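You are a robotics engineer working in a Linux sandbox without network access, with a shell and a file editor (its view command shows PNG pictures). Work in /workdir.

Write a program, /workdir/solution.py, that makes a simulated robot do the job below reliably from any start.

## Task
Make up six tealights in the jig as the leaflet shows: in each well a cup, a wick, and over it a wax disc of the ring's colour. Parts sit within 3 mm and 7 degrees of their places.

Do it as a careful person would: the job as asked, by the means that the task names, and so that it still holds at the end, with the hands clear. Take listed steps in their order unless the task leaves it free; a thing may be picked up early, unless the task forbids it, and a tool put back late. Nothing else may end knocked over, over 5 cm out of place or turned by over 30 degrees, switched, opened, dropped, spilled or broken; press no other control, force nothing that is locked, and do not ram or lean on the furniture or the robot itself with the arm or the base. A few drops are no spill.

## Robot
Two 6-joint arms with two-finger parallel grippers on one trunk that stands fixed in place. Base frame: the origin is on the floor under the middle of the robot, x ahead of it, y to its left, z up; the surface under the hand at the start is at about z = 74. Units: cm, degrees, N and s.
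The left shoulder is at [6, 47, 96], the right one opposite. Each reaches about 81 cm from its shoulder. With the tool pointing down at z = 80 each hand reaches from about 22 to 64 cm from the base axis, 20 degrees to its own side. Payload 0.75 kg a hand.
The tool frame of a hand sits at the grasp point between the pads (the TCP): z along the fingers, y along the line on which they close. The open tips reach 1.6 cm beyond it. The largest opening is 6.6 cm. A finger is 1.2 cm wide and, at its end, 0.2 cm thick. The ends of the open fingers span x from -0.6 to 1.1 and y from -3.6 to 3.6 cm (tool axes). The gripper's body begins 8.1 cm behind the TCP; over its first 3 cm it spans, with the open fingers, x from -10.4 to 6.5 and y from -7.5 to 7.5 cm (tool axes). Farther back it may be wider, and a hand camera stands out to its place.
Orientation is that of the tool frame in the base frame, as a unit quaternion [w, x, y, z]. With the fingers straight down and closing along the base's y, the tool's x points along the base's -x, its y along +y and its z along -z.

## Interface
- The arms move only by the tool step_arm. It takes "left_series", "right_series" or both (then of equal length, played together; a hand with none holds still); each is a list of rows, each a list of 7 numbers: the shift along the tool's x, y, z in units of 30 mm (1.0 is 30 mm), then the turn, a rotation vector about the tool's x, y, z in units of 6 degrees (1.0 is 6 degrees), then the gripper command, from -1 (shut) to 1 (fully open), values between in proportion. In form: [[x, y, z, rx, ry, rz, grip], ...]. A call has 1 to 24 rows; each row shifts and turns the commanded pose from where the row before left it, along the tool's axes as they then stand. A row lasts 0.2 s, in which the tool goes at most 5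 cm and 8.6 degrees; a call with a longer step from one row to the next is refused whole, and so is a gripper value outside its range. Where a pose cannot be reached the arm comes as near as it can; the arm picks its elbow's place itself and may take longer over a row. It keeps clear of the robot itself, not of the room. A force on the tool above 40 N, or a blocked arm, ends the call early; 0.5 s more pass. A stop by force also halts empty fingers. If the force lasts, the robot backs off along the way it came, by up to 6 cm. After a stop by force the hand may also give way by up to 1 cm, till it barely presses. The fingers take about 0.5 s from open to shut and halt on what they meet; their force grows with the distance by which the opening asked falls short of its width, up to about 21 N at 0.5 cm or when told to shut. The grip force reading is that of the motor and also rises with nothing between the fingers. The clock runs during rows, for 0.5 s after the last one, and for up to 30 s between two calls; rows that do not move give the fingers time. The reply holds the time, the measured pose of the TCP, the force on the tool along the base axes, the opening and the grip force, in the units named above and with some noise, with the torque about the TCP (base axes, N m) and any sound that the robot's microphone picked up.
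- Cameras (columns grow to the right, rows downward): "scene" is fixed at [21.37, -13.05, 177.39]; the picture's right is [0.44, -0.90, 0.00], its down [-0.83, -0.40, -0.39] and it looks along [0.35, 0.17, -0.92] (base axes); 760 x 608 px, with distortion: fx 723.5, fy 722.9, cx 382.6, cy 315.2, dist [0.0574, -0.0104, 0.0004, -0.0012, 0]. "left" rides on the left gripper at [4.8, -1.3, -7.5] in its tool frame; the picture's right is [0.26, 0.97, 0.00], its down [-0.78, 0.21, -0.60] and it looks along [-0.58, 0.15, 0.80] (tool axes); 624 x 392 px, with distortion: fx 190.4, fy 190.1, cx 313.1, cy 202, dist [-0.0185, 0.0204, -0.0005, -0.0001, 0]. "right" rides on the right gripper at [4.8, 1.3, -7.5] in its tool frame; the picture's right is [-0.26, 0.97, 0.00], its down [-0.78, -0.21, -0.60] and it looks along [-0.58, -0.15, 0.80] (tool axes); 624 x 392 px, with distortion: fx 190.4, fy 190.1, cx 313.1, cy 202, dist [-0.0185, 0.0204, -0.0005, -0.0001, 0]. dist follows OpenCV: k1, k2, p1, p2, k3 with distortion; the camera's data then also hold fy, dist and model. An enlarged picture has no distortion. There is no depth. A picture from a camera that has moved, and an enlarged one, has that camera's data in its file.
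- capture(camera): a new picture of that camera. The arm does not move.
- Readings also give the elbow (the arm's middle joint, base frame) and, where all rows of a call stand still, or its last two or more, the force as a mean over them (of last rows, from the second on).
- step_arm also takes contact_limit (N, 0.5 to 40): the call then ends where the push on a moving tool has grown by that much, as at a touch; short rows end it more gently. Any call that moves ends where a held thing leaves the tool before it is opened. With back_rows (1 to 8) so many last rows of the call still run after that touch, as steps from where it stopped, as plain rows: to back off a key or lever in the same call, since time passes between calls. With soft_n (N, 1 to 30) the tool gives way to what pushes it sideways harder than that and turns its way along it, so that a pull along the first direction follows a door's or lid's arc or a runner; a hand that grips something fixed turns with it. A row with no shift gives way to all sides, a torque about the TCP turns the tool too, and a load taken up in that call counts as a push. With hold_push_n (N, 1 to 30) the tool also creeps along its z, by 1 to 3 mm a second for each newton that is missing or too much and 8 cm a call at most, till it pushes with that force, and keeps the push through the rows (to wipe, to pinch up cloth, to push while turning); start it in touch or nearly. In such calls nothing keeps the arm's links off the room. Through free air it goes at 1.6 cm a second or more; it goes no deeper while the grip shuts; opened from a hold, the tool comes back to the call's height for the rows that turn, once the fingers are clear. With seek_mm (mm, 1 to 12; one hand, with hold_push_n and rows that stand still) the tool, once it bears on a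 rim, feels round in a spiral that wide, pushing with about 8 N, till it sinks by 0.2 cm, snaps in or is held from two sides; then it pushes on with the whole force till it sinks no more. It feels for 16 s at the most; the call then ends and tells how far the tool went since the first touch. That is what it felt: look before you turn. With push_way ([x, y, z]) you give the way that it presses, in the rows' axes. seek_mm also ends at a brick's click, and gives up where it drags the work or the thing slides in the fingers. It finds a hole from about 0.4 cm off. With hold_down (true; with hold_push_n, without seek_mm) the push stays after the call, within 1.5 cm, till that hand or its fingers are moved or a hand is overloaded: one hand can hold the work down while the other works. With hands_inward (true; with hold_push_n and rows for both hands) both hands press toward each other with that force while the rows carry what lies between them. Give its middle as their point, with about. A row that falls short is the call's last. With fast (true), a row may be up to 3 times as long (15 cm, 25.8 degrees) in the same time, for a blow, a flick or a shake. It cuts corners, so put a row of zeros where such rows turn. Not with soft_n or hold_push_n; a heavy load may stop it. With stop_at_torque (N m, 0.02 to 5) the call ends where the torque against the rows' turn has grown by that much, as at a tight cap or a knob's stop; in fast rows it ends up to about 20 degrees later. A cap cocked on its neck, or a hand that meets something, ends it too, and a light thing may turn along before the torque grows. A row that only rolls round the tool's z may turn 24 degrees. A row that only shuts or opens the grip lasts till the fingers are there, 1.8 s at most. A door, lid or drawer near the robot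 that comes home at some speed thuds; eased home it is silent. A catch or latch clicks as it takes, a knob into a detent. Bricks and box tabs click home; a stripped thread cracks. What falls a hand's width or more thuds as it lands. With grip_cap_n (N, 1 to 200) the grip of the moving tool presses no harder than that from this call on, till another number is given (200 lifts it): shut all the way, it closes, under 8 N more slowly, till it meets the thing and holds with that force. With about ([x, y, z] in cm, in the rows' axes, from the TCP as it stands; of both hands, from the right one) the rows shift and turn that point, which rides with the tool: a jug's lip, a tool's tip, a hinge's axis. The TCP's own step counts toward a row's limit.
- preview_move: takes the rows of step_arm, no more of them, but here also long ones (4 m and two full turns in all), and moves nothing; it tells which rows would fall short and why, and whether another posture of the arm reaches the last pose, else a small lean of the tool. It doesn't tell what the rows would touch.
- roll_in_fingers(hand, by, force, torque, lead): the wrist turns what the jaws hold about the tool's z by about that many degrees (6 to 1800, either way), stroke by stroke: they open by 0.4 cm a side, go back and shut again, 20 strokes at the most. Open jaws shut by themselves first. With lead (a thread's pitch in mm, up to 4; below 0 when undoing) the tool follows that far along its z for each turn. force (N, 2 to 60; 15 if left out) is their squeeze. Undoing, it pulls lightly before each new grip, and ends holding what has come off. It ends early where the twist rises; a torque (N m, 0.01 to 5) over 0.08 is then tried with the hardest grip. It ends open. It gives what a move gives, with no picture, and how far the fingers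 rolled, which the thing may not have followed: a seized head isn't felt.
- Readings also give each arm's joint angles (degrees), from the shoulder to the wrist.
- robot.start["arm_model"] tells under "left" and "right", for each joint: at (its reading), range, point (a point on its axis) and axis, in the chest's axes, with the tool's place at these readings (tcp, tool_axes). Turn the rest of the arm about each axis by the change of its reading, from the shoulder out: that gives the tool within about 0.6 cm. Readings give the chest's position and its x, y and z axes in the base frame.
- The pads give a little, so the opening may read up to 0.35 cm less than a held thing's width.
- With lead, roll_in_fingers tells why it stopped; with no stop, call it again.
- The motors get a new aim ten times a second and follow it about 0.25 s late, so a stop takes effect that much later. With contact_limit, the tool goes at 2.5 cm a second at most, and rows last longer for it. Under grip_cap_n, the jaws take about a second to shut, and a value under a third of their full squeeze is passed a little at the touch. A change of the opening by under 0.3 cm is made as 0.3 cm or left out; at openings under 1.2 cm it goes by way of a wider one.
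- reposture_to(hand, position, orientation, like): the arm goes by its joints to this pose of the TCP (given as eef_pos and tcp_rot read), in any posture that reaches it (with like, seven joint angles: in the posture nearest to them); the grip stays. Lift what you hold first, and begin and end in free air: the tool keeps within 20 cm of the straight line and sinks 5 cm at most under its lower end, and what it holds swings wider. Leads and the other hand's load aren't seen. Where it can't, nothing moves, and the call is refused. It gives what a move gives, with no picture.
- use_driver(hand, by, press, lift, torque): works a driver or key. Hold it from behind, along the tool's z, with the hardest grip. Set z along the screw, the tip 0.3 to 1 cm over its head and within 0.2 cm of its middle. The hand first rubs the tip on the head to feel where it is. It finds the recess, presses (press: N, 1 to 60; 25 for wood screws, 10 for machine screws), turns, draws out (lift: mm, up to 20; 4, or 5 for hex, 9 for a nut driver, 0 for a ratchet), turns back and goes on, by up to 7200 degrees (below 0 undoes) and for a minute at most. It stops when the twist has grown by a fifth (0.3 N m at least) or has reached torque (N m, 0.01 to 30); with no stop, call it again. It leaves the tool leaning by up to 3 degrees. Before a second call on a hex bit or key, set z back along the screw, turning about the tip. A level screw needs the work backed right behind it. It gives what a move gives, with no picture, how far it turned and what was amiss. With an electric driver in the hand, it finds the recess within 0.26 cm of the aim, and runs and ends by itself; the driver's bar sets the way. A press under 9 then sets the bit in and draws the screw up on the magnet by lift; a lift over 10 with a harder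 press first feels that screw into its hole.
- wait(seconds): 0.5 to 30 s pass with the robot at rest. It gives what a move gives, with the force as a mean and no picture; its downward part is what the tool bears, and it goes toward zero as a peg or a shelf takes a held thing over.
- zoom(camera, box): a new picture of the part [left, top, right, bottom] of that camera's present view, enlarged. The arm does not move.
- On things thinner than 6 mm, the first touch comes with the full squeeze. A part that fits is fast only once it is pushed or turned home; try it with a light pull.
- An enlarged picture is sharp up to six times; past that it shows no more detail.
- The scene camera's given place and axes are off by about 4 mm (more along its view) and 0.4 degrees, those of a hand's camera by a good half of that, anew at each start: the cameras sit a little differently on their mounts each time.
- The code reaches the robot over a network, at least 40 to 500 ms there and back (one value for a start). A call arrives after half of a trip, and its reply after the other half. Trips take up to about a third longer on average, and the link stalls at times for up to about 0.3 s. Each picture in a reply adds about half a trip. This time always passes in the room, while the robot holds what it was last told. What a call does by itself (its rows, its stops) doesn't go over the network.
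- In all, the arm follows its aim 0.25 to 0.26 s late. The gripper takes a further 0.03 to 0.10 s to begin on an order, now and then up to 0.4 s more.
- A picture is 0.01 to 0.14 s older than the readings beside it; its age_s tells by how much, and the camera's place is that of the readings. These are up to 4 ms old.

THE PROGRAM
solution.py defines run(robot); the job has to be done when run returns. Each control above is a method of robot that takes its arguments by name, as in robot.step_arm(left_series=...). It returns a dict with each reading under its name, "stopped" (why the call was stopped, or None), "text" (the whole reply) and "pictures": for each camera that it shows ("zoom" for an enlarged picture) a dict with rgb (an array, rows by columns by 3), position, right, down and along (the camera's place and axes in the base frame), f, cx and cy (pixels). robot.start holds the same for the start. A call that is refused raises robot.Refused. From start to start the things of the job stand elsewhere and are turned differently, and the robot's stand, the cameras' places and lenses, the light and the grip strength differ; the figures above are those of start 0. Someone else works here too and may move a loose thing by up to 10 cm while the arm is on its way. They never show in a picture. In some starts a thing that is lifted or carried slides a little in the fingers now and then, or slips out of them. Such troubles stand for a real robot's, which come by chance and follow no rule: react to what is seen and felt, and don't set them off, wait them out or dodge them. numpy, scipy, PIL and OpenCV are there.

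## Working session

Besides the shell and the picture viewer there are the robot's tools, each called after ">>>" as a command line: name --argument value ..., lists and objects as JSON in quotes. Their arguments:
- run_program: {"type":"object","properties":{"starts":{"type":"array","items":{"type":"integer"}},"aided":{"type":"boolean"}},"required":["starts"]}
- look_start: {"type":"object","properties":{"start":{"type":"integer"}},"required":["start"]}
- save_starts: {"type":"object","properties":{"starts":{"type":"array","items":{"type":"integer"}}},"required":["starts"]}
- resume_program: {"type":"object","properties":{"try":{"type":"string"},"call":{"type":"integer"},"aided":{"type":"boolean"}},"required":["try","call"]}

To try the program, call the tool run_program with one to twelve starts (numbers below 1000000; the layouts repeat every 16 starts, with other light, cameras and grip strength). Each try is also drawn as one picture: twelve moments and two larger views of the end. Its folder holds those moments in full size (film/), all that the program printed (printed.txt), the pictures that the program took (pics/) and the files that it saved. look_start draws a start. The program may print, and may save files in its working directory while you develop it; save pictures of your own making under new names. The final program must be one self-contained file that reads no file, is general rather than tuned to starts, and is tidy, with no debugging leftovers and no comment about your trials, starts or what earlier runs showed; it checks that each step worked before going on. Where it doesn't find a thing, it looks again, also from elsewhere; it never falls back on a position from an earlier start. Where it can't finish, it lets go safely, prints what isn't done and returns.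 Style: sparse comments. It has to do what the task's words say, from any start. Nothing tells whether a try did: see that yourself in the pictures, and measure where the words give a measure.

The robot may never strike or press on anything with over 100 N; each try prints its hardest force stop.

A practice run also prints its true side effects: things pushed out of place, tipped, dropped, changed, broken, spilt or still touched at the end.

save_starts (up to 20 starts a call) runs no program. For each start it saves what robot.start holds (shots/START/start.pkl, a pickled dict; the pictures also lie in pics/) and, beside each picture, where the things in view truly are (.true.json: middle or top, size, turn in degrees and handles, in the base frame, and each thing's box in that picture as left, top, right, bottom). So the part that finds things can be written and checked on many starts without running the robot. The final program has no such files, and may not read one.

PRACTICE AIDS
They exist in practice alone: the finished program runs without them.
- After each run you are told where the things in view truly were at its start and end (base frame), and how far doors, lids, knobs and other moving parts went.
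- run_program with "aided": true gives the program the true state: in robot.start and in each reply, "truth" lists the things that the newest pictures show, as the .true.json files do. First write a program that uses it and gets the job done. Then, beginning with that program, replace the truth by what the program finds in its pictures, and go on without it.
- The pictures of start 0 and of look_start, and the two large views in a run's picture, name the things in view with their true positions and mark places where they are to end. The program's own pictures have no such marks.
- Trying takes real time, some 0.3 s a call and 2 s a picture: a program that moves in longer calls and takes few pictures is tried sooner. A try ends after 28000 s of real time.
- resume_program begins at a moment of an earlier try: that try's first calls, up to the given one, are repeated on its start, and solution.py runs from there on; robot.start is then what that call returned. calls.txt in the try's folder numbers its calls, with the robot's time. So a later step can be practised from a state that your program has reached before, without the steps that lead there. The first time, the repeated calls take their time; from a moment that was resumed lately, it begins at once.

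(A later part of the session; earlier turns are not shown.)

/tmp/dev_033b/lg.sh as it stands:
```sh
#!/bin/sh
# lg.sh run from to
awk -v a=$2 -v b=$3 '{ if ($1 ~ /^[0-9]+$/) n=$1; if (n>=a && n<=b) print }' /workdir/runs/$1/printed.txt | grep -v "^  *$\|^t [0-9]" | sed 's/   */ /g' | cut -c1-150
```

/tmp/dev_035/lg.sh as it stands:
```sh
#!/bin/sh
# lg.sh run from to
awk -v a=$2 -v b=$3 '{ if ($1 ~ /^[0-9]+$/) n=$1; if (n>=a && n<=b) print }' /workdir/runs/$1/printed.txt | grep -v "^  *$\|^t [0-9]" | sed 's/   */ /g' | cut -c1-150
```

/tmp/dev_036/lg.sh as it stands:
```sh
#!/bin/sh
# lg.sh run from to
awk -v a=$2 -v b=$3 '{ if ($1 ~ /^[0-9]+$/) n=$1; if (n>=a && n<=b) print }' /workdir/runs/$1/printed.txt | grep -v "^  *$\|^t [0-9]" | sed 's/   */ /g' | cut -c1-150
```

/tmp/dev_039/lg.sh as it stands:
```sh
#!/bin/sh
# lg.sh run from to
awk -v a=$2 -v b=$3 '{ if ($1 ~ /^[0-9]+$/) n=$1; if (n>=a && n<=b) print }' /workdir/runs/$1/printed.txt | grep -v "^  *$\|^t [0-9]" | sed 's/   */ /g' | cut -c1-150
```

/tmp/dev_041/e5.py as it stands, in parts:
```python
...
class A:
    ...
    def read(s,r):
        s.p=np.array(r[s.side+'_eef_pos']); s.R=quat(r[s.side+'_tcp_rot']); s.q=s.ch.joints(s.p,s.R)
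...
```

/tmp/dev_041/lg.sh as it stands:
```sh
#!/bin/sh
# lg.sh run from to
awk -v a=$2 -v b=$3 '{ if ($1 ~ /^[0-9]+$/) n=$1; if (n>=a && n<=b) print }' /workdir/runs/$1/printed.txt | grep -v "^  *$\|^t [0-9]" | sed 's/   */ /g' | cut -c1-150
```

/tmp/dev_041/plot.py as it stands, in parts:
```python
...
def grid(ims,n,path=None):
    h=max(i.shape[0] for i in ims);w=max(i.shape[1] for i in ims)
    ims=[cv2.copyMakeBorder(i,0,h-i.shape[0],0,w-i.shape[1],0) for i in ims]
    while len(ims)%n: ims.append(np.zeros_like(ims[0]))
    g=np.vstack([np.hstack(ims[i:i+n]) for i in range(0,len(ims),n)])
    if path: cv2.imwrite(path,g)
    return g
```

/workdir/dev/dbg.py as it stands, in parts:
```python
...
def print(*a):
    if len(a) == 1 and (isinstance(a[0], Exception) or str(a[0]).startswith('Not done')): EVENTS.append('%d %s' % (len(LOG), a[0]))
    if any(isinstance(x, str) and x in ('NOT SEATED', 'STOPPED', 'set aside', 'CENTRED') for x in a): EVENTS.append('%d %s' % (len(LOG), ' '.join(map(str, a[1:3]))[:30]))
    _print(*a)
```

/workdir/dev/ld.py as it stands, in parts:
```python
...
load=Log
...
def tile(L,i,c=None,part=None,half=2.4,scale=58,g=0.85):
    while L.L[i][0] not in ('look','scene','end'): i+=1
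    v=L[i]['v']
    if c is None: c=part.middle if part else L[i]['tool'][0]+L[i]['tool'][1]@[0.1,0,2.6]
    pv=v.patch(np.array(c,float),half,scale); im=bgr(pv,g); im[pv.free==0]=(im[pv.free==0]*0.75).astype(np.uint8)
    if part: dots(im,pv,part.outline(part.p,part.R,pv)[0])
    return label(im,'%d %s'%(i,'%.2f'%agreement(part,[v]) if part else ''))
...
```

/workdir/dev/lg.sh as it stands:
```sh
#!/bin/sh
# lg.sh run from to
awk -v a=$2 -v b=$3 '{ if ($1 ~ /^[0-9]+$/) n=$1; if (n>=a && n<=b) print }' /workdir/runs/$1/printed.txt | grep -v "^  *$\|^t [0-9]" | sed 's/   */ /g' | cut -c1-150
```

```bash
cd /workdir; sed -n 215,262p dev/p5_plan.py; sh dev/lg.sh 044_start68 310 340; sh dev/lg.sh 044_start68 400 480
```

```text
HOLDS = {shape: [np.array(column) for column in zip(*rows)] for shape, rows in (
    (CUP, holds(cup_holds, 0.1)), (WICK, holds(wick_holds, 0.1) + list(foot_holds())), (DISC, holds(disc_holds, 3.3)))}


def grasps(arm, table, part, slack):
    """Every hold turned round the part's axis, as tool poses with their costs."""
    p, R, _, widths = HOLDS[part.shape]
    spins = upright(part.axis) @ about(2, rad(np.arange(0, 360, 10 if part.tilt > 10 else 15)))
    p, R = part.p + p @ np.swapaxes(spins, 1, 2), spins[:, None] @ R
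    cost = strain(arm, p.reshape(-1, 3), R.reshape(-1, 3, 3)).reshape(p.shape[:2])
    for width in set(widths):
        fit = np.isfinite(cost) & (widths == width)
        room = table.room(p[fit], R[fit], (width, width + SPARE))
        cramped = 0.6 * np.exp(-np.maximum(room, 0) / 0.3) - 60 * np.minimum(room, 0)
        cost[fit] += np.where(room > -slack, cramped, np.inf)
    return p, R, cost


def deliveries(held, goal, like, tilt):
    """Tool poses that give the held part the goal's pose, but for a tilt that spares the wrist."""
    R = swing(like @ held.axis, goal.axis) @ like
    R = turn(unit(np.cross(R[:, 2], -UP)) * rad(tilt)) @ R
    R = turn(rad(np.arange(0, 360, 10))[:, None] * goal.axis) @ R
    return goal.p - R @ held.p, R


def unlike(R, like):
    """A cost for turning away from an orientation chosen before."""
    return 0 if like is None else 1.5 * np.sqrt(np.maximum(3 - (R * like).sum((-1, -2)), 0))


def centred(held):
    """The pose that a part takes between the closed fingers."""
    if held.shape is WICK and abs(held.axis[1]) > 0.7:
        return replace(held, p=held.p * [1, 0, 1], R=upright(unit(held.axis * [0, 1, 0])))
    middle, R = held.middle, upright(unit(held.axis * [1, 0, 1]))
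    middle[1] = np.sign(middle[1]) * held.shape.pinch
    return replace(held, p=middle - R[:, 2] * held.shape.height / 2, R=R)


def locate(held, views):
    """Where a part is between the fingers, from views in the tool frame. It can only have slid or swung there."""
    axes = about(1, rad(np.arange(-24, 25, 6))) @ held.axis
    across = unit(np.cross(held.p - views[0].position, [0, 1, 0]))
    guesses = [replace(held, p=held.p + slide * across) for slide in (0, -0.2, 0.2, -0.4, 0.4)]
    guesses += [centred(guess) for view in views for guess in match(held.shape, axes, [view], held.middle, 0.8, 3)]
    fits = [refine(guess, views, (0.14, 0.14, 0.1, 0.07, 0.06), (100, 400, 100, 3000, 300, 3000)) for guess in guesses]
    best = max(fits, key=lambda fit: fit.score - 0.08 * norm(fit.middle - held.middle)
 311 1376 ident <rdisc [ 32.37 -15.85 74.05] t0@-166 s0.91> hover 0.05
 312 1376 grasp right tilt 0 beta 0 [-0. 0. 2.1] q [ 48. 48. -96. 3. 42. 4.] room [0.38]
 312 1386 settle [0. 0. 0.2] (0.1, 0.06, 6) [-2.1, -3.3, -1.8]
 314 1394 held [-0.06 -0. 2.2 ] beta 1 d [-0.03 -0. 0.08] 0.3 deg s0.84 w 3.36
 319 1404 held [-0.05 -0. 2.22] beta 0 d [ 0.01 -0. 0.02] 0.9 deg s0.70 w 3.36
 321 1404 jig d [0. 0.03 0.02] -0.02 deg q0.48
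 321 1404 SEATED 2 <wick [35.22 -2.74 75.65] t0@-31 s0.63> off [ 0.04 0.02 -0. ]
 322 1411 settle [0.2 0.1 0.4] (0.05, 0.12, 16) [-2.4, -2.5, -2.2]
 322 1412 settle [-0. -0.5 -0.7] (0.3, 0.5, 3) [-0.3, -0.6, 2.8]
 322 1414 settle [-0. -0.4 -0. ] (0.05, 0.12, 12) [0.1, -0.4, 3.0]
 322 1420 settle [1.8 1.9 3.3] (0.12, 0.08, 3) [-3.1, -3.8, -2.3]
 324 1428 NOT SEATED 2 <rdisc [35.13 -2.81 75.98] t0@-143 s0.06> off [-0.06 -0.05 0.23]
 325 1428 ident <rdisc [35.25 -2.59 76.26] t23@-116 s0.68> hover 0.05
 326 1443 settle [ 0.1 -1.7 -0.9] (0.1, 0.06, 6) [2.4, 4.7, -2.4]
 326 1452 CENTRED disc
 328 1461 NOT SEATED 2 <rdisc [35.15 -2.78 75.99] t0@176 s0.11> off [-0.04 -0.02 0.23]
 329 1461 ident <rdisc [35.12 -2.69 76.28] t16@-108 s0.68> hover 0.27
 330 1473 settle [0.4 0.3 0.3] (0.1, 0.06, 6) [5.2, 6.2, -1.5]
 330 1482 CENTRED disc
 332 1488 NOT SEATED 2 <rdisc [35.14 -2.75 75.69] t0@-166 s0.04> off [-0.05 0.01 -0.06]
 333 1488 ident <rdisc [35.14 -2.69 76.34] t20@-101 s0.72> hover 0.21
 336 1493 SEATED 2 <rdisc [35.16 -2.78 75.55] t0@-88 s0.32> off [-0.04 -0.02 -0.2 ]
 339 1499 ident <cdisc [ 54.23 -23.02 74.96] t0@-122 s0.93> hover 0.06
 340 1499 grasp right tilt 15 beta 15 [0.4 0. 2.21] q [ 25. 37. -74. 2. 39. 2.] room [0.38]
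 340 1508 settle [0.3 0.1 0.1] (0.1, 0.06, 6) [-6.2, -3.0, -1.5]
 400 1745 grasp right tilt 15 beta 15 [ 0.4 -0. 2.21] q [ 13. 18. -36. 1. 58. 9.] room [0.38]
 400 1758 settle [0.1 0.1 0.1] (0.1, 0.06, 6) [13.1, 3.2, -0.5]
 402 1766 held [ 0.23 -0.01 2.16] beta 15 d [-0.18 -0.01 -0.05] 0.6 deg s0.82 w 3.36
 407 1780 held [ 0.22 -0.01 2.17] beta 15 d [-0. -0. 0.01] 0.0 deg s0.77 w 3.36
 409 1780 jig d [0.01 0.02 0.02] 0.09 deg q0.60
 409 1780 SEATED 1 <wick [28. 3.04 75.67] t0@106 s0.55> off [0.05 0.04 0. ]
 410 1792 settle [ 0.2 0. -0.1] (0.05, 0.12, 16) [-0.4, 0.0, -0.4]
 410 1794 settle [-1.4 0.2 -1.4] (0.3, 0.5, 3) [1.9, 2.9, 3.4]
 410 1798 settle [-0.3 0.1 0. ] (0.05, 0.12, 12) [1.0, 2.7, -1.8]
 410 1799 settle [-0.2 -0.3 0.1] (0.12, 0.08, 3) [0.0, 2.3, 6.5]
 412 1807 NOT SEATED 1 <rdisc [27.93 3. 75.77] t0@-152 s-0.03> off [-0.01 -0.01 -0. ]
no disc there
 433 1815 survey [34.79 0.45 76.2 ] 6.31 [0, 0, 2] [0, 0, 2]
 436 1865 ident <gdisc [ 32.4 -15.91 74.07] t0@53 s0.85> hover 0.07
 437 1865 grasp right tilt 7 beta 8 [ 0.2 -0. 2.18] q [ 48. 51. -103. 3. 31. 1.] room [0.38]
 437 1874 settle [-0.5 -0.4 -0.2] (0.1, 0.06, 6) [-6.8, -7.3, 2.6]
 439 1882 held [ 0.14 -0. 2.26] beta 8 d [ 0.05 -0. 0.09] 1.4 deg s0.78 w 3.36
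 444 1893 held [ 0.14 -0. 2.27] beta 8 d [-0. -0. 0.01] 0.2 deg s0.71 w 3.36
 446 1893 jig d [0.03 0.01 0.02] -0.01 deg q0.62
 446 1893 SEATED 3 <wick [34.38 3.82 75.67] t0@-14 s0.63> off [-0.09 0.06 -0. ]
 447 1899 settle [-0.2 -0.3 0.6] (0.05, 0.12, 16) [2.6, 2.9, -1.1]
 447 1901 settle [ 0.7 -0.8 -0.2] (0.3, 0.5, 3) [-1.0, -1.2, 2.9]
 447 1904 settle [-0.1 -0.4 0.3] (0.05, 0.12, 12) [-1.6, -3.8, -1.2]
 447 1907 settle [-0.4 -0.1 -0.7] (0.12, 0.08, 3) [2.0, 3.0, 3.0]
 449 1914 SEATED 3 <gdisc [34.39 3.73 75.68] t0@178 s0.53> off [-0.1 -0.02 -0.09]
 452 1927 NOT SEATED 1 <rdisc [28.02 2.87 75.84] t0@-72 s0.05> off [ 0.06 -0.13 0.07]
 453 1927 ident <rdisc [27.74 2.79 76.58] t21@50 s0.69> hover 0.42
 454 1939 settle [0.1 0.3 0. ] (0.1, 0.06, 6) [-2.3, 1.8, -0.4]
 454 1948 CENTRED disc
 456 1953 NOT SEATED 1 <rdisc [28.01 2.93 75.82] t0@-70 s0.15> off [ 0.04 -0.07 0.05]
 457 1953 ident <rdisc [27.78 2.88 76.49] t19@47 s0.75> hover 0.38
 458 1963 settle [ 0.7 -0.1 -0.2] (0.1, 0.06, 6) [-1.3, 3.9, 2.4]
 458 1972 CENTRED disc
 460 1977 NOT SEATED 1 <rdisc [27.95 3. 75.77] t0@-105 s0.09> off [-0.01 -0.01 0. ]
 461 1977 ident <rdisc [27.72 2.93 76.48] t21@49 s0.73> hover 0.34
 462 1977 grasp left tilt 2 beta 23 [ 0.67 -0. 2.34] q [ -63. 38. -70. 1. 58. -117.] room [-0.23]
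 464 1988 NOT SEATED 1 <rdisc [28.06 3.09 75.81] t0@40 s-0.04> off [0.09 0.08 0.04]
 465 1988 ident <rdisc [27.73 2.92 76.48] t20@46 s0.71> hover 0.35
 466 2000 settle [-0.6 0.1 -0.1] (0.1, 0.06, 6) [-3.1, 5.3, 2.6]
 466 2009 CENTRED disc
 468 2019 NOT SEATED 1 <rdisc [28.04 2.99 75.8 ] t0@-4 s0.02> off [ 0.08 -0.01 0.03]
 469 2019 ident <rdisc [27.76 2.85 76.44] t20@41 s0.71> hover 0.30
 470 2030 settle [-0.9 0.2 0. ] (0.1, 0.06, 6) [-2.9, 5.6, 1.7]
 470 2039 CENTRED disc
 472 2048 NOT SEATED 1 <rdisc [28. 2.94 75.78] t0@-62 s0.08> off [ 0.04 -0.07 0.01]
 473 2048 ident <rdisc [27.72 2.92 76.5 ] t21@37 s0.69> hover 0.33
 474 2048 grasp left tilt 1 beta 23 [ 0.67 -0. 2.34] q [ -63. 38. -71. 1. 58. -105.] room [-0.22]
 474 2059 settle [ 0.2 -0. -0.2] (0.1, 0.06, 6) [-1.5, 1.8, -0.9]
 474 2064 STOPPED stopped in row 5 (left hand): the held thing left the tool; the commanded pose is now the measured one
stopped in row 5 (left hand): the held thing left the tool; the commanded pose is now the measured one
```

```bash
cd /workdir; cat > /tmp/w1.py <<'E'
exec(open('/workdir/dev/ld.py').read())
L=load('044_start68')
for i in list(range(319,338))+list(range(407,414))+list(range(449,476)): print(i,L.L[i][0],end='; ')
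ims=[]
c=[35.15,-2.75,77.0]
for i in (322,323,326,327,330,331,334,335): ims.append(tile(L,i,c,None,half=2.8,scale=62))
c=[27.9,2.95,77.0]
for i in (410,411,450,451): ims.append(tile(L,i,c,None,half=2.8,scale=62))
grid(ims,4,'/tmp/a.png')
E
python3 /tmp/w1.py
```

```text
319 held; 320 look; 321 claim; 322 look; 323 look; 324 claim; 325 ident; 326 look; 327 look; 328 claim; 329 ident; 330 look; 331 look; 332 claim; 333 ident; 334 look; 335 look; 336 claim; 337 look; 407 held; 408 look; 409 claim; 410 look; 411 look; 412 claim; 413 scene; 449 claim; 450 look; 451 look; 452 claim; 453 ident; 454 look; 455 look; 456 claim; 457 ident; 458 look; 459 look; 460 claim; 461 ident; 462 look; 463 look; 464 claim; 465 ident; 466 look; 467 look; 468 claim; 469 ident; 470 look; 471 look; 472 claim; 473 ident; 474 scene; 475 scene; 
```

View /tmp/a.png

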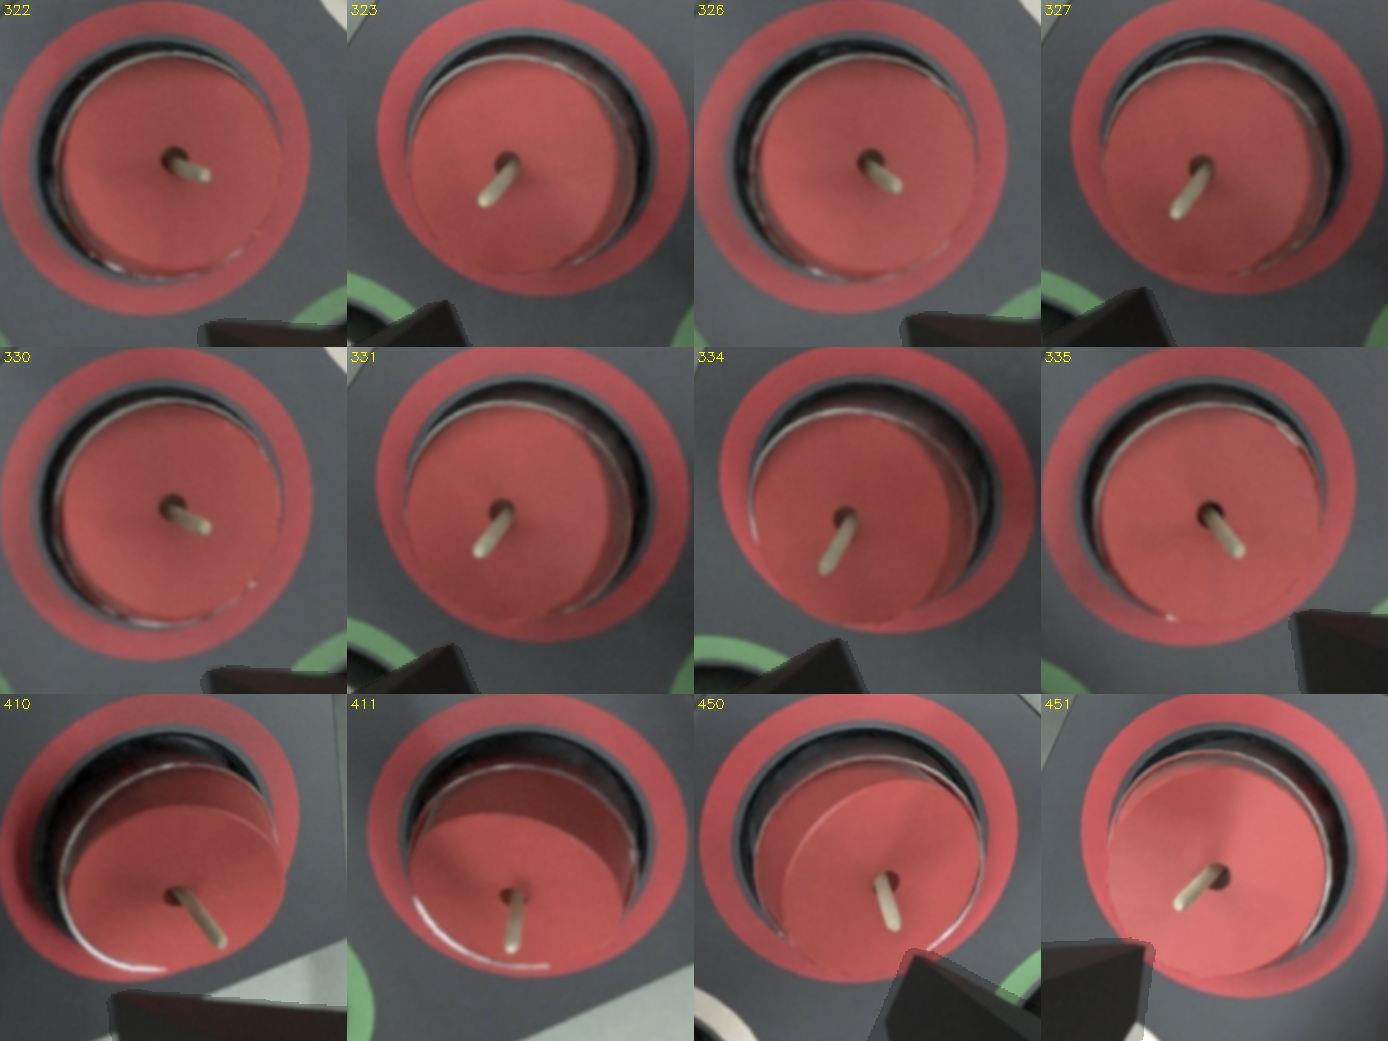

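```bash
cd /workdir; for r in runs/039_* runs/040_* runs/041_* runs/044_*; do grep -H "SEATED . <.disc" $r/printed.txt; done > /tmp/claims.txt; grep -c . /tmp/claims.txt; grep -c "NOT SEATED" /tmp/claims.txt; echo; grep -v "NOT SEATED" /tmp/claims.txt | sed 's/.* s\([-0-9.]*\)> off \(.*\)/\1 \2/' | sort -n | head -30 | tr '\n' ';'; echo; grep -v "NOT SEATED" /tmp/claims.txt | sed 's/.* s\([-0-9.]*\)> off \(.*\)/\1/' | sort -n | awk '{a[NR]=$1} END{print NR, a[int(NR*.05)],a[int(NR*.25)],a[int(NR*.5)],a[int(NR*.75)],a[NR]}'; for r in runs/039_* runs/040_* runs/041_* runs/044_*; do grep -H -A1 "NOT SEATED . <.disc" $r/printed.txt | grep -v "^--"; done | sed 's/   */ /g; s/runs.//; s/.printed.txt//' | cut -c1-110 | grep -v "NOT SEATED"
```

```text
265
32

0.27 [-0.02  0.07 -0.02];0.29 [ 0.04  0.06 -0.08];0.32 [-0.03 -0.04 -0.  ];0.32 [-0.04 -0.02 -0.2 ];0.33 [ 0.01  0.07 -0.03];0.33 [ 0.12  0.07 -0.2 ];0.33 [-0.09  0.03 -0.02];0.34 [ 0.11  0.06 -0.08];0.35 [ 0.   -0.18  0.01];0.35 [ 0.01  0.03 -0.01];0.36 [ 0.08 -0.01  0.03];0.36 [-0.06  0.12 -0.05];0.37 [-0.05 -0.05  0.05];0.38 [ 0.02  0.13 -0.01];0.38 [ 0.16  0.01 -0.  ];0.38 [0.05 0.13 0.01];0.39 [ 0.02  0.01 -0.07];0.39 [-0.07 -0.01  0.01];0.40 [ 0.05 -0.08 -0.14];0.40 [-0.    0.06 -0.01];0.41 [ 0.02  0.19 -0.02];0.41 [ 0.1  -0.04 -0.03];0.41 [ 0.12 -0.09 -0.08];0.41 [0.05 0.06 0.  ];0.42 [ 0.03 -0.06 -0.02];0.42 [ 0.05 -0.16 -0.06];0.42 [ 0.07 -0.07 -0.02];0.42 [-0.02  0.04 -0.07];0.42 [-0.04 -0.13 -0.03];0.42 [-0.11 -0.04  0.01];
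233 0.36 0.46 0.54 0.60 0.67
041_start46- 239 1206 ident <gdisc [40.25 -2.88 75.65] t0@95 s0.70> hover 0.10
041_start54- 266 1268 ident <rdisc [36.49 3.39 75.68] t0@104 s0.79> hover 0.13
041_start54- 270 1296 ident <rdisc [36.51 3.39 75.66] t0@109 s0.78> hover 0.11
044_start50- 324 1376 ident <rdisc [38.04 6.09 76.38] t24@-54 s0.65> hover 0.15
044_start50- 328 1412 ident <rdisc [38.07 6.06 76.38] t22@-54 s0.58> hover 0.20
044_start50- 332 1449 ident <rdisc [38.07 6.05 76.37] t21@-53 s0.58> hover 0.22
044_start50- 352 1529 ident <rdisc [38.14 6.08 76.36] t20@-54 s0.68> hover 0.24
044_start50- 356 1557 ident <rdisc [38.2 6.12 76.39] t22@-69 s0.70> hover 0.20
044_start50- 360 1581 ident <rdisc [38.26 6.07 76.29] t20@-80 s0.71> hover 0.15
044_start50- 364 1588 ident <rdisc [38.17 6.1 76.42] t20@-75 s0.67> hover 0.28
044_start50- 368 1621 ident <rdisc [38.26 6.1 76.48] t23@-91 s0.69> hover 0.27
044_start50- 372 1647 ident <rdisc [38.19 6.14 76.48] t22@-102 s0.67> hover 0.28
044_start63- 244 1108 ident <rdisc [26.82 2.59 76.35] t15@-88 s0.70> hover 0.38
044_start63- 248 1130 ident <rdisc [26.81 2.46 76.22] t12@-71 s0.75> hover 0.31
044_start63- 252 1158 ident <rdisc [26.96 2.57 76.24] t15@-89 s0.71> hover 0.24
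044_start63- 256 1172 ident <rdisc [26.95 2.53 76.28] t13@-82 s0.75> hover 0.36
044_start63- 260 1198 ident <rdisc [26.85 2.52 76.26] t12@-90 s0.75> hover 0.37
044_start63- 264 1230 ident <rdisc [27.15 2.08 76.11] t12@-124 s0.70> hover 0.21
044_start63- 268 1239 ident <rdisc [26.95 2.2 76.15] t10@-85 s0.77> hover 0.30
044_start63- 272 1260 ident <rdisc [26.85 2.1 75.74] t0@-175 s0.80> hover 0.19
044_start63- 355 1625 ident <cdisc [39.47 6.48 76.22] t6@150 s0.75> hover 0.49
044_start68- 325 1428 ident <rdisc [35.25 -2.59 76.26] t23@-116 s0.68> hover 0.05
044_start68- 329 1461 ident <rdisc [35.12 -2.69 76.28] t16@-108 s0.68> hover 0.27
044_start68- 333 1488 ident <rdisc [35.14 -2.69 76.34] t20@-101 s0.72> hover 0.21
044_start68-no disc there
044_start68- 453 1927 ident <rdisc [27.74 2.79 76.58] t21@50 s0.69> hover 0.42
044_start68- 457 1953 ident <rdisc [27.78 2.88 76.49] t19@47 s0.75> hover 0.38
044_start68- 461 1977 ident <rdisc [27.72 2.93 76.48] t21@49 s0.73> hover 0.34
044_start68- 465 1988 ident <rdisc [27.73 2.92 76.48] t20@46 s0.71> hover 0.35
044_start68- 469 2019 ident <rdisc [27.76 2.85 76.44] t20@41 s0.71> hover 0.30
044_start68- 473 2048 ident <rdisc [27.72 2.92 76.5 ] t21@37 s0.69> hover 0.33
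044_start73-no disc there
```

```bash
cd /workdir; sh dev/lg.sh 044_start50 316 375; echo; sh dev/lg.sh 044_start63 238 275; echo; sh dev/lg.sh 041_start54 260 275
```

```text
 318 1336 held [0.88 0. 2.04] beta 52 d [-0. 0. 0.] 0.2 deg s0.84 w 3.37
 320 1336 jig d [ 0.01 -0.02 -0.01] -0.05 deg q0.62
 320 1336 SEATED 1 <wick [38.16 6. 75.67] t0@-73 s0.54> off [-0.03 0.04 0.01]
 321 1354 settle [ 0.2 0.3 -0.2] (0.05, 0.12, 16) [-6.9, -5.9, 2.4]
 321 1357 settle [ 0.4 -0.3 -0.3] (0.3, 0.5, 3) [4.9, 4.5, -1.6]
 321 1365 settle [ 0.3 -0.4 0. ] (0.05, 0.12, 12) [2.4, 3.0, -1.8]
 321 1368 settle [-0.5 0.3 0.2] (0.12, 0.08, 3) [7.9, 6.9, -0.2]
 323 1376 NOT SEATED 1 <rdisc [38.29 5.92 75.8 ] t0@-12 s0.01> off [ 0.1 -0.02 0.05]
 324 1376 ident <rdisc [38.04 6.09 76.38] t24@-54 s0.65> hover 0.15
 325 1392 settle [ 0.7 -0.2 -0.4] (0.1, 0.06, 6) [-2.3, -5.2, -0.5]
 325 1402 CENTRED disc
 327 1412 NOT SEATED 1 <rdisc [38.12 5.98 75.84] t0@148 s-0.05> off [-0.07 0.03 0.08]
 328 1412 ident <rdisc [38.07 6.06 76.38] t22@-54 s0.58> hover 0.20
 329 1429 settle [0.3 0.4 0.3] (0.1, 0.06, 6) [-3.8, -8.4, -1.1]
 329 1438 CENTRED disc
 331 1449 NOT SEATED 1 <rdisc [38.13 6.06 75.85] t0@122 s-0.04> off [-0.06 0.11 0.09]
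 332 1449 ident <rdisc [38.07 6.05 76.37] t21@-53 s0.58> hover 0.22
 335 1460 ident <cdisc [ 67.64 -19.22 74.94] t0@-178 s0.85> hover 0.04
 336 1460 grasp right tilt 30 beta 30 [0.74 0. 2.18] q [ 25. 16. -35. 2. 43. -9.] room [0.38]
 336 1470 settle [ 0.5 -0.1 -0.5] (0.1, 0.06, 6) [-2.9, -1.3, -1.8]
 338 1479 held [ 0.93 -0.01 2.29] beta 31 d [ 0.2 -0.01 0.17] 0.9 deg s0.60 w 3.29
 343 1492 held [ 1.01 -0.02 2.41] beta 33 d [ 0.08 -0.01 0.12] 2.4 deg s0.68 w 3.26
 345 1492 jig d [-0.04 0.04 0.03] -0.05 deg q0.85
 345 1492 SEATED 0 <wick [31.64 6.81 75.68] t0@-142 s0.57> off [ 0. 0.04 -0. ]
 346 1499 settle [-0.1 0.4 0.4] (0.05, 0.12, 16) [3.1, 4.4, -0.7]
 346 1501 settle [ 0.4 -0.2 -0.5] (0.3, 0.5, 3) [0.6, 2.7, 2.8]
 346 1506 settle [-0.2 0.1 0. ] (0.05, 0.12, 12) [2.3, 5.9, -1.7]
 346 1508 settle [ 0.7 -0.1 -0.6] (0.12, 0.08, 3) [-4.9, -9.7, 4.0]
 348 1516 SEATED 0 <cdisc [31.7 6.82 75.7 ] t0@-108 s0.60> off [ 0.06 0.06 -0.08]
 351 1529 NOT SEATED 1 <rdisc [38.29 5.9 75.89] t0@-35 s0.05> off [ 0.13 -0.08 0.1 ]
 352 1529 ident <rdisc [38.14 6.08 76.36] t20@-54 s0.68> hover 0.24
 353 1539 settle [-0.5 0.7 -0.6] (0.1, 0.06, 6) [-6.0, 8.5, 1.9]
 353 1549 CENTRED disc
 355 1557 NOT SEATED 1 <rdisc [38.27 5.89 75.87] t0@-42 s0.05> off [ 0.12 -0.1 0.09]
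 356 1557 ident <rdisc [38.2 6.12 76.39] t22@-69 s0.70> hover 0.20
 357 1567 settle [-0.2 -0.7 0.6] (0.1, 0.06, 6) [-4.2, 5.5, -2.2]
 357 1574 CENTRED disc
 359 1581 NOT SEATED 1 <rdisc [38.27 5.93 75.85] t0@-26 s0.06> off [ 0.12 -0.06 0.07]
 360 1581 ident <rdisc [38.26 6.07 76.29] t20@-80 s0.71> hover 0.15
 361 1581 grasp left tilt 2 beta 23 [0.67 0. 2.34] q [-51. 34. -63. -1. 61. 30.] room [-0.38]
 363 1588 NOT SEATED 1 <rdisc [38.17 5.8 75.85] t0@-85 s0.04> off [ 0.02 -0.19 0.07]
 364 1588 ident <rdisc [38.17 6.1 76.42] t20@-75 s0.67> hover 0.28
 365 1603 settle [0.2 0.1 0.3] (0.1, 0.06, 6) [-0.7, 1.2, 3.4]
 365 1614 CENTRED disc
 367 1621 NOT SEATED 1 <rdisc [38.16 6.01 75.78] t0@69 s0.00> off [ 0.01 0.03 -0. ]
 368 1621 ident <rdisc [38.26 6.1 76.48] t23@-91 s0.69> hover 0.27
 369 1634 settle [-0.1 0.8 -0.5] (0.1, 0.06, 6) [4.2, -6.0, -0.1]
 369 1640 CENTRED disc
 371 1647 NOT SEATED 1 <rdisc [38.12 5.85 75.8 ] t0@-102 s0.01> off [-0.03 -0.13 0.01]
 372 1647 ident <rdisc [38.19 6.14 76.48] t22@-102 s0.67> hover 0.28
 373 1647 grasp left tilt 0 beta 23 [0.67 0. 2.34] q [-52. 33. -61. -0. 64. 51.] room [-0.34]
 373 1655 settle [-0.1 -0.1 -0.5] (0.1, 0.06, 6) [-3.0, 4.0, 2.3]
 375 1663 held [ 0.73 -0. 2.4 ] beta 27 d [ 0.05 -0. 0.1 ] 4.2 deg s0.76 w 3.29

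 238 1082 held [-0.11 -0.01 2.04] beta 0 d [ 0.01 -0. -0.02] 0.2 deg s0.72 w 3.28
 240 1082 jig d [-0.04 -0. -0. ] -0.03 deg q0.51
 240 1082 SEATED 1 <wick [26.97 2.64 75.68] t4@-101 s0.59> off [ 0.07 0.09 -0. ]
 241 1090 settle [-0.3 0. 0.2] (0.05, 0.12, 16) [-1.9, -4.3, -2.1]
 241 1092 settle [ 0.9 -0.7 0.6] (0.3, 0.5, 3) [1.2, 3.2, 2.7]
 241 1098 settle [0.1 0.4 0.2] (0.05, 0.12, 12) [2.2, 4.7, -1.9]
 241 1100 settle [0.7 0.9 0.5] (0.12, 0.08, 3) [-1.9, -7.5, -1.7]
 243 1108 NOT SEATED 1 <rdisc [27. 2.41 75.58] t0@-24 s0.21> off [ 0.13 -0.01 -0.2 ]
 244 1108 ident <rdisc [26.82 2.59 76.35] t15@-88 s0.70> hover 0.38
 245 1116 settle [-0.4 -0.3 -0.2] (0.1, 0.06, 6) [0.6, 1.6, 2.6]
 245 1125 CENTRED disc
 247 1130 NOT SEATED 1 <rdisc [26.97 2.42 75.58] t0@-51 s0.24> off [ 0.1 -0. -0.2]
 248 1130 ident <rdisc [26.81 2.46 76.22] t12@-71 s0.75> hover 0.31
 249 1143 settle [0.7 1. 0.5] (0.1, 0.06, 6) [-4.3, -11.5, 2.1]
 249 1153 CENTRED disc
 251 1158 NOT SEATED 1 <rdisc [27.08 2.38 75.65] t0@-27 s0.18> off [ 0.21 -0.05 -0.13]
 252 1158 ident <rdisc [26.96 2.57 76.24] t15@-89 s0.71> hover 0.24
 255 1172 NOT SEATED 1 <rdisc [26.86 2.44 75.79] t0@136 s0.08> off [-0.01 0.02 0.01]
 256 1172 ident <rdisc [26.95 2.53 76.28] t13@-82 s0.75> hover 0.36
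 257 1182 settle [-0.4 0.1 -0. ] (0.1, 0.06, 6) [3.1, -7.1, 0.4]
 257 1192 CENTRED disc
 259 1198 NOT SEATED 1 <rdisc [26.83 2.49 75.87] t0@121 s0.03> off [-0.04 0.06 0.09]
 260 1198 ident <rdisc [26.85 2.52 76.26] t12@-90 s0.75> hover 0.37
 261 1212 settle [-0.1 0.6 0.4] (0.1, 0.06, 6) [-2.0, 5.4, -0.1]
 261 1222 CENTRED disc
 263 1230 NOT SEATED 1 <rdisc [26.82 2.38 75.86] t0@-140 s0.00> off [-0.06 -0.05 0.07]
 264 1230 ident <rdisc [27.15 2.08 76.11] t12@-124 s0.70> hover 0.21
 265 1230 grasp left tilt 8 beta 15 [-0.43 -0. 2.32] q [-62. 33. -62. -8. 68. -88.] room [-0.43]
 267 1239 NOT SEATED 1 <rdisc [26.96 2.41 75.78] t0@-10 s0.06> off [ 0.09 -0.01 -0. ]
 268 1239 ident <rdisc [26.95 2.2 76.15] t10@-85 s0.77> hover 0.30
 269 1247 settle [-0.5 0.2 0.2] (0.1, 0.06, 6) [-0.8, 1.8, 3.5]
 269 1256 CENTRED disc
 271 1260 NOT SEATED 1 <rdisc [26.99 2.47 75.56] t0@13 s-0.08> off [ 0.12 0.05 -0.23]
 272 1260 ident <rdisc [26.85 2.1 75.74] t0@-175 s0.80> hover 0.19
 273 1270 settle [-0.3 0.7 0.3] (0.1, 0.06, 6) [-3.6, 5.4, -2.1]
 273 1278 CENTRED disc
 275 1285 SEATED 1 <rdisc [26.93 2.27 75.72] t0@-85 s0.42> off [ 0.05 -0.16 -0.06]

 260 1239 held [ 0.22 -0.03 2.3 ] beta 9 d [-0.02 -0.01 0.06] 0.1 deg s0.73 w 3.36
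 262 1239 jig d [-0.01 -0.01 0.01] -0.03 deg q0.75
 262 1239 SEATED 3 <wick [36.55 3.6 75.67] t4@-83 s0.61> off [-0.01 0.04 -0. ]
 263 1251 settle [0.1 0.5 0.5] (0.05, 0.12, 16) [0.1, -0.2, -1.3]
 263 1253 settle [ 0.3 -1.5 -3. ] (0.3, 0.5, 3) [-3.4, -5.3, 2.1]
 263 1258 settle [ 0.1 -0.2 0.5] (0.05, 0.12, 12) [-4.5, -6.8, -1.9]
 263 1260 settle [-0.5 -1. -0.1] (0.12, 0.08, 3) [-3.4, -5.5, 2.5]
 265 1268 NOT SEATED 3 <rdisc [36.54 3.46 75.78] t0@128 s0.20> off [-0.04 0. 0.01]
 266 1268 ident <rdisc [36.49 3.39 75.68] t0@104 s0.79> hover 0.13
 267 1281 settle [-0.1 0.7 -0.1] (0.1, 0.06, 6) [2.6, 3.6, 1.8]
 267 1289 CENTRED disc
 269 1296 NOT SEATED 3 <rdisc [36.54 3.47 75.87] t0@163 s-0.00> off [-0.04 0.02 0.1 ]
 270 1296 ident <rdisc [36.51 3.39 75.66] t0@109 s0.78> hover 0.11
 271 1307 settle [-0.5 -0.7 -0.1] (0.1, 0.06, 6) [-7.5, -7.8, 1.6]
 271 1314 CENTRED disc
 273 1322 SEATED 3 <rdisc [36.59 3.51 75.71] t0@157 s0.45> off [ 0.02 0.05 -0.06]
```

```bash
cd /workdir; for f in dev/p?_*.py; do diff /tmp/dev_041/$(basename $f) $f; done | cut -c1-170; sh dev/lg.sh 044_start73 380 395;  sh dev/lg.sh 044_start63 345 362; sh dev/lg.sh 044_start50 375 392
```

```text
28c28
<         self.jig = jig
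---
>         self.jig, self.scope = jig, 15
90c90
<         near = self.off_mat[self.cell(p)] < 15 or norm(p - self.jig.p) < 25
---
>         near = self.off_mat[self.cell(p)] < self.scope or norm(p - self.jig.p) < self.scope + 10
309a310
>         hemmed_in = np.maximum(23.5 - (point - 7 * way).real, 0)[..., None] * np.maximum(outward, 0) ** 2
313c314
<             + 2 * by_trunk ** 2 + np.cumsum(2 * np.maximum(0.7 + 0.12 * lengths - gap, 0) ** 2, -1)
---
>             + 2 * by_trunk ** 2 + hemmed_in + np.cumsum(2 * np.maximum(0.7 + 0.12 * lengths - gap, 0) ** 2, -1)
194a195
>         self.table.scope += 6
38c38
<         sides = sides + offset[:, None]
---
>         tips, sides = tips + offset[:, None], sides + offset[:, None]
41,44c41,46
<         self.table.beware(self.table.heights(self.loose + self.placed, with_jig=False))
<         cost = sum(strain(arm, p, R) - 40 * np.minimum(self.table.room(p, R, [0]), 0) for p in (start, end + 1.5 * way))
<         k = np.argmin(cost + (np.maximum((0 if hooked else 0.3) - R[..., 2] @ way, 0) / 0.2) ** 2)
<         start, end, R, arm.opening = start[k], end[k], R[k], 0.0
---
>         wedging = 0 if hooked else lead @ way - (tips @ way).max(1)  # a finger's flank would press the jig down
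>         cost = (np.maximum((0 if hooked else 0.5) - R[..., 2] @ way, 0) / 0.2) ** 2 + 8 * wedging
>         for p, things in ((start, self.loose + self.placed), (end + 1.5 * way, self.loose)):
>             self.table.beware(self.table.heights(things, with_jig=False))
>             cost += strain(arm, p, R) - 40 * np.minimum(self.table.room(p, R, [0]), 0)
>         start, end, R, arm.opening = start[cost.argmin()], end[cost.argmin()], R[cost.argmin()], 0.0
53c55
<             if short > 0.4:
---
>             if short > 0.2:
280c282
<         """After a mishap, lift the hand and set down what it may still hold."""
---
>         """After a mishap, lift the hand and set down what it may still hold: shut fingers can hide a thin part."""
286c288
<             if self.held and arm.width > self.width - 1:
---
>             if self.held and (self.held.shape is not DISC or arm.width > 0.5):
333c335
<                 self.shove(arm, self.home, 1.5, 8)
---
>                 self.shove(arm, self.home, 1.8, 10)
 380 1706 held [0.32 0.01 2.27] beta 15 d [-0.03 0.01 0.07] 0.9 deg s0.82 w 3.33
 385 1720 held [0.31 0.01 2.29] beta 15 d [-0.02 0. 0.02] 0.2 deg s0.76 w 3.33
 387 1720 jig d [-0.04 0.02 0.02] 0.01 deg q0.90
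 387 1720 SEATED 4 <wick [39.2 6.31 75.65] t0@-154 s0.58> off [ 0.06 0.03 -0. ]
 388 1723 settle [-0.2 0.3 0.3] (0.05, 0.12, 16) [1.8, 2.5, 2.9]
 388 1725 settle [ 0.7 -0.7 1.6] (0.3, 0.5, 3) [0.9, 2.0, 4.2]
 388 1727 settle [ 0. -0.1 -0.1] (0.05, 0.12, 12) [-2.9, -5.2, 2.4]
 388 1731 settle [-0.2 0.2 0.1] (0.12, 0.08, 3) [-4.1, -6.0, 0.9]
 390 1739 NOT SEATED 4 <rdisc [39.18 6.34 75.55] t0@83 s0.19> off [ 0.04 0.07 -0.2 ]
no disc there
 349 1582 held [ 0.39 -0.02 2.25] beta 15 d [0. 0. 0.01] 0.3 deg s0.72 w 3.36
 351 1582 jig d [-0.02 -0.03 0.04] 0.12 deg q0.71
 351 1582 SEATED 5 <wick [39.43 6.32 75.71] t0@-30 s0.63> off [ 0.05 -0.05 -0. ]
 352 1598 settle [-0.2 -0.1 0.2] (0.05, 0.12, 16) [-3.6, -6.0, -1.8]
 352 1600 settle [-0.3 -0.5 -0.4] (0.3, 0.5, 3) [0.2, 0.9, 3.3]
 352 1615 settle [-0.3 -0.3 0.2] (0.05, 0.12, 12) [-5.9, -10.5, -1.4]
 352 1618 settle [-0.7 0.1 -0.6] (0.12, 0.08, 3) [9.3, 14.1, 7.3]
 354 1625 NOT SEATED 5 <cdisc [39.26 6.42 75.77] t0@152 s-0.03> off [-0.13 0.06 -0.04]
 355 1625 ident <cdisc [39.47 6.48 76.22] t6@150 s0.75> hover 0.49
 356 1638 settle [-0.5 -0.8 -0.6] (0.1, 0.06, 6) [-2.4, -3.8, -0.9]
 356 1646 CENTRED disc
 358 1651 SEATED 5 <cdisc [39.54 6.41 75.78] t0@55 s0.44> off [ 0.15 0.05 -0.03]
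 361 1658 ident <gdisc [67.31 -9.51 75.04] t0@70 s0.82> hover 0.14
 362 1658 grasp right tilt 45 beta 45 [ 0.93 -0. 2.13] q [ 32. 13. -36. 6. 23. -12.] room [0.38]
 362 1667 settle [-0. 0.7 -0.1] (0.1, 0.06, 6) [-5.5, -4.6, 4.1]
 375 1663 held [ 0.73 -0. 2.4 ] beta 27 d [ 0.05 -0. 0.1 ] 4.2 deg s0.76 w 3.29
 380 1674 held [ 0.72 -0. 2.44] beta 27 d [-0.02 0. 0.04] 0.2 deg s0.77 w 3.29
 382 1674 jig d [ 0.05 -0. -0.07] 0.02 deg q0.71
 382 1674 SEATED 1 <wick [38.23 6.04 75.62] t1@-34 s0.61> off [0.04 0.04 0.01]
 383 1679 settle [-0.5 -0.1 -0.5] (0.05, 0.12, 16) [-0.2, 1.3, -1.9]
 383 1681 settle [-1.1 0.4 -1.1] (0.3, 0.5, 3) [-1.8, 1.4, 2.5]
 383 1684 settle [ 0.3 -0.1 -0.3] (0.05, 0.12, 12) [-0.7, 0.8, -2.3]
 383 1686 settle [ 0.3 -0.7 0.6] (0.12, 0.08, 3) [0.4, -0.3, 3.4]
 385 1694 SEATED 1 <rdisc [38.23 5.93 75.69] t0@117 s0.42> off [ 0.03 -0.06 -0.02]
 386 1718 stroke [27.56 2.62 76.16] [ 0.91 -0.42] 6.00 False from [34.17 -0.22 76.16] -96.82
 387 1736 stroke [32.29 -1.22 76.18] [ 0.98 -0.2 ] 6.00 False from [39.06 -2.58 76.18] -101.34
 388 1754 stroke [37.65 -4.33 76.18] [ 0.96 -0.28] 5.25 False from [44.84 -4.27 76.18] -106.05
 389 1770 stroke [ 41.34 -11.86 76.18] [0.99 0.12] 5.25 False from [49.67 -5.16 76.18] -100.97
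 390 1786 stroke [ 47.69 -15.3 76.22] [0.27 0.96] 2.25 False from [52.8 -4.89 76.22] -87.68
```

```bash
cd /workdir; cat > /tmp/w2.py <<'E'
exec(open('/workdir/dev/ld.py').read())
ims=[]
for run,idx,c in (('044_start50',(321,322),[38.15,6.0,77]),('044_start63',(241,242),[26.9,2.5,77]),('044_start63',(269,270),[26.9,2.3,77]),('041_start54',(263,264),[36.5,3.45,77]),('041_start54',(267,268),[36.5,3.45,77]),('044_start63',(352,353),[39.5,6.5,77])):
    L=load(run)
    for i in idx: ims.append(tile(L,i,c,None,half=2.8,scale=62))
grid(ims,4,'/tmp/a.png')
E
python3 /tmp/w2.py; cat /tmp/v2.py
```

```text
exec(open('/workdir/dev/ld.py').read())
run=sys.argv[1]; idx=list(map(int,sys.argv[2:]))
L=load(run)
st=pickle.load(open('/workdir/shots/%d/start.pkl'%(int(run.split('start')[1])%16),'rb'))
S=L.L[L.tags('sends')[0]][1]['s']
ch={s:Chain(st['arm_model'][s],np.round(st['chest position'],1)) for s in ('left','right')}
for i in idx:
    print('--',i)
    for n,side,cnt,aim,cmd,q,lag,f in S:
        if n==i:
            c=ch[side]; p,R=c.pose(q); pa,Ra=c.pose(aim); tip=p+1.6*R[:,2]
            print(side,cnt,'tip',tip,'aim-tip',pa+1.6*Ra[:,2]-tip,'z',R[:,2],'F',f)
```

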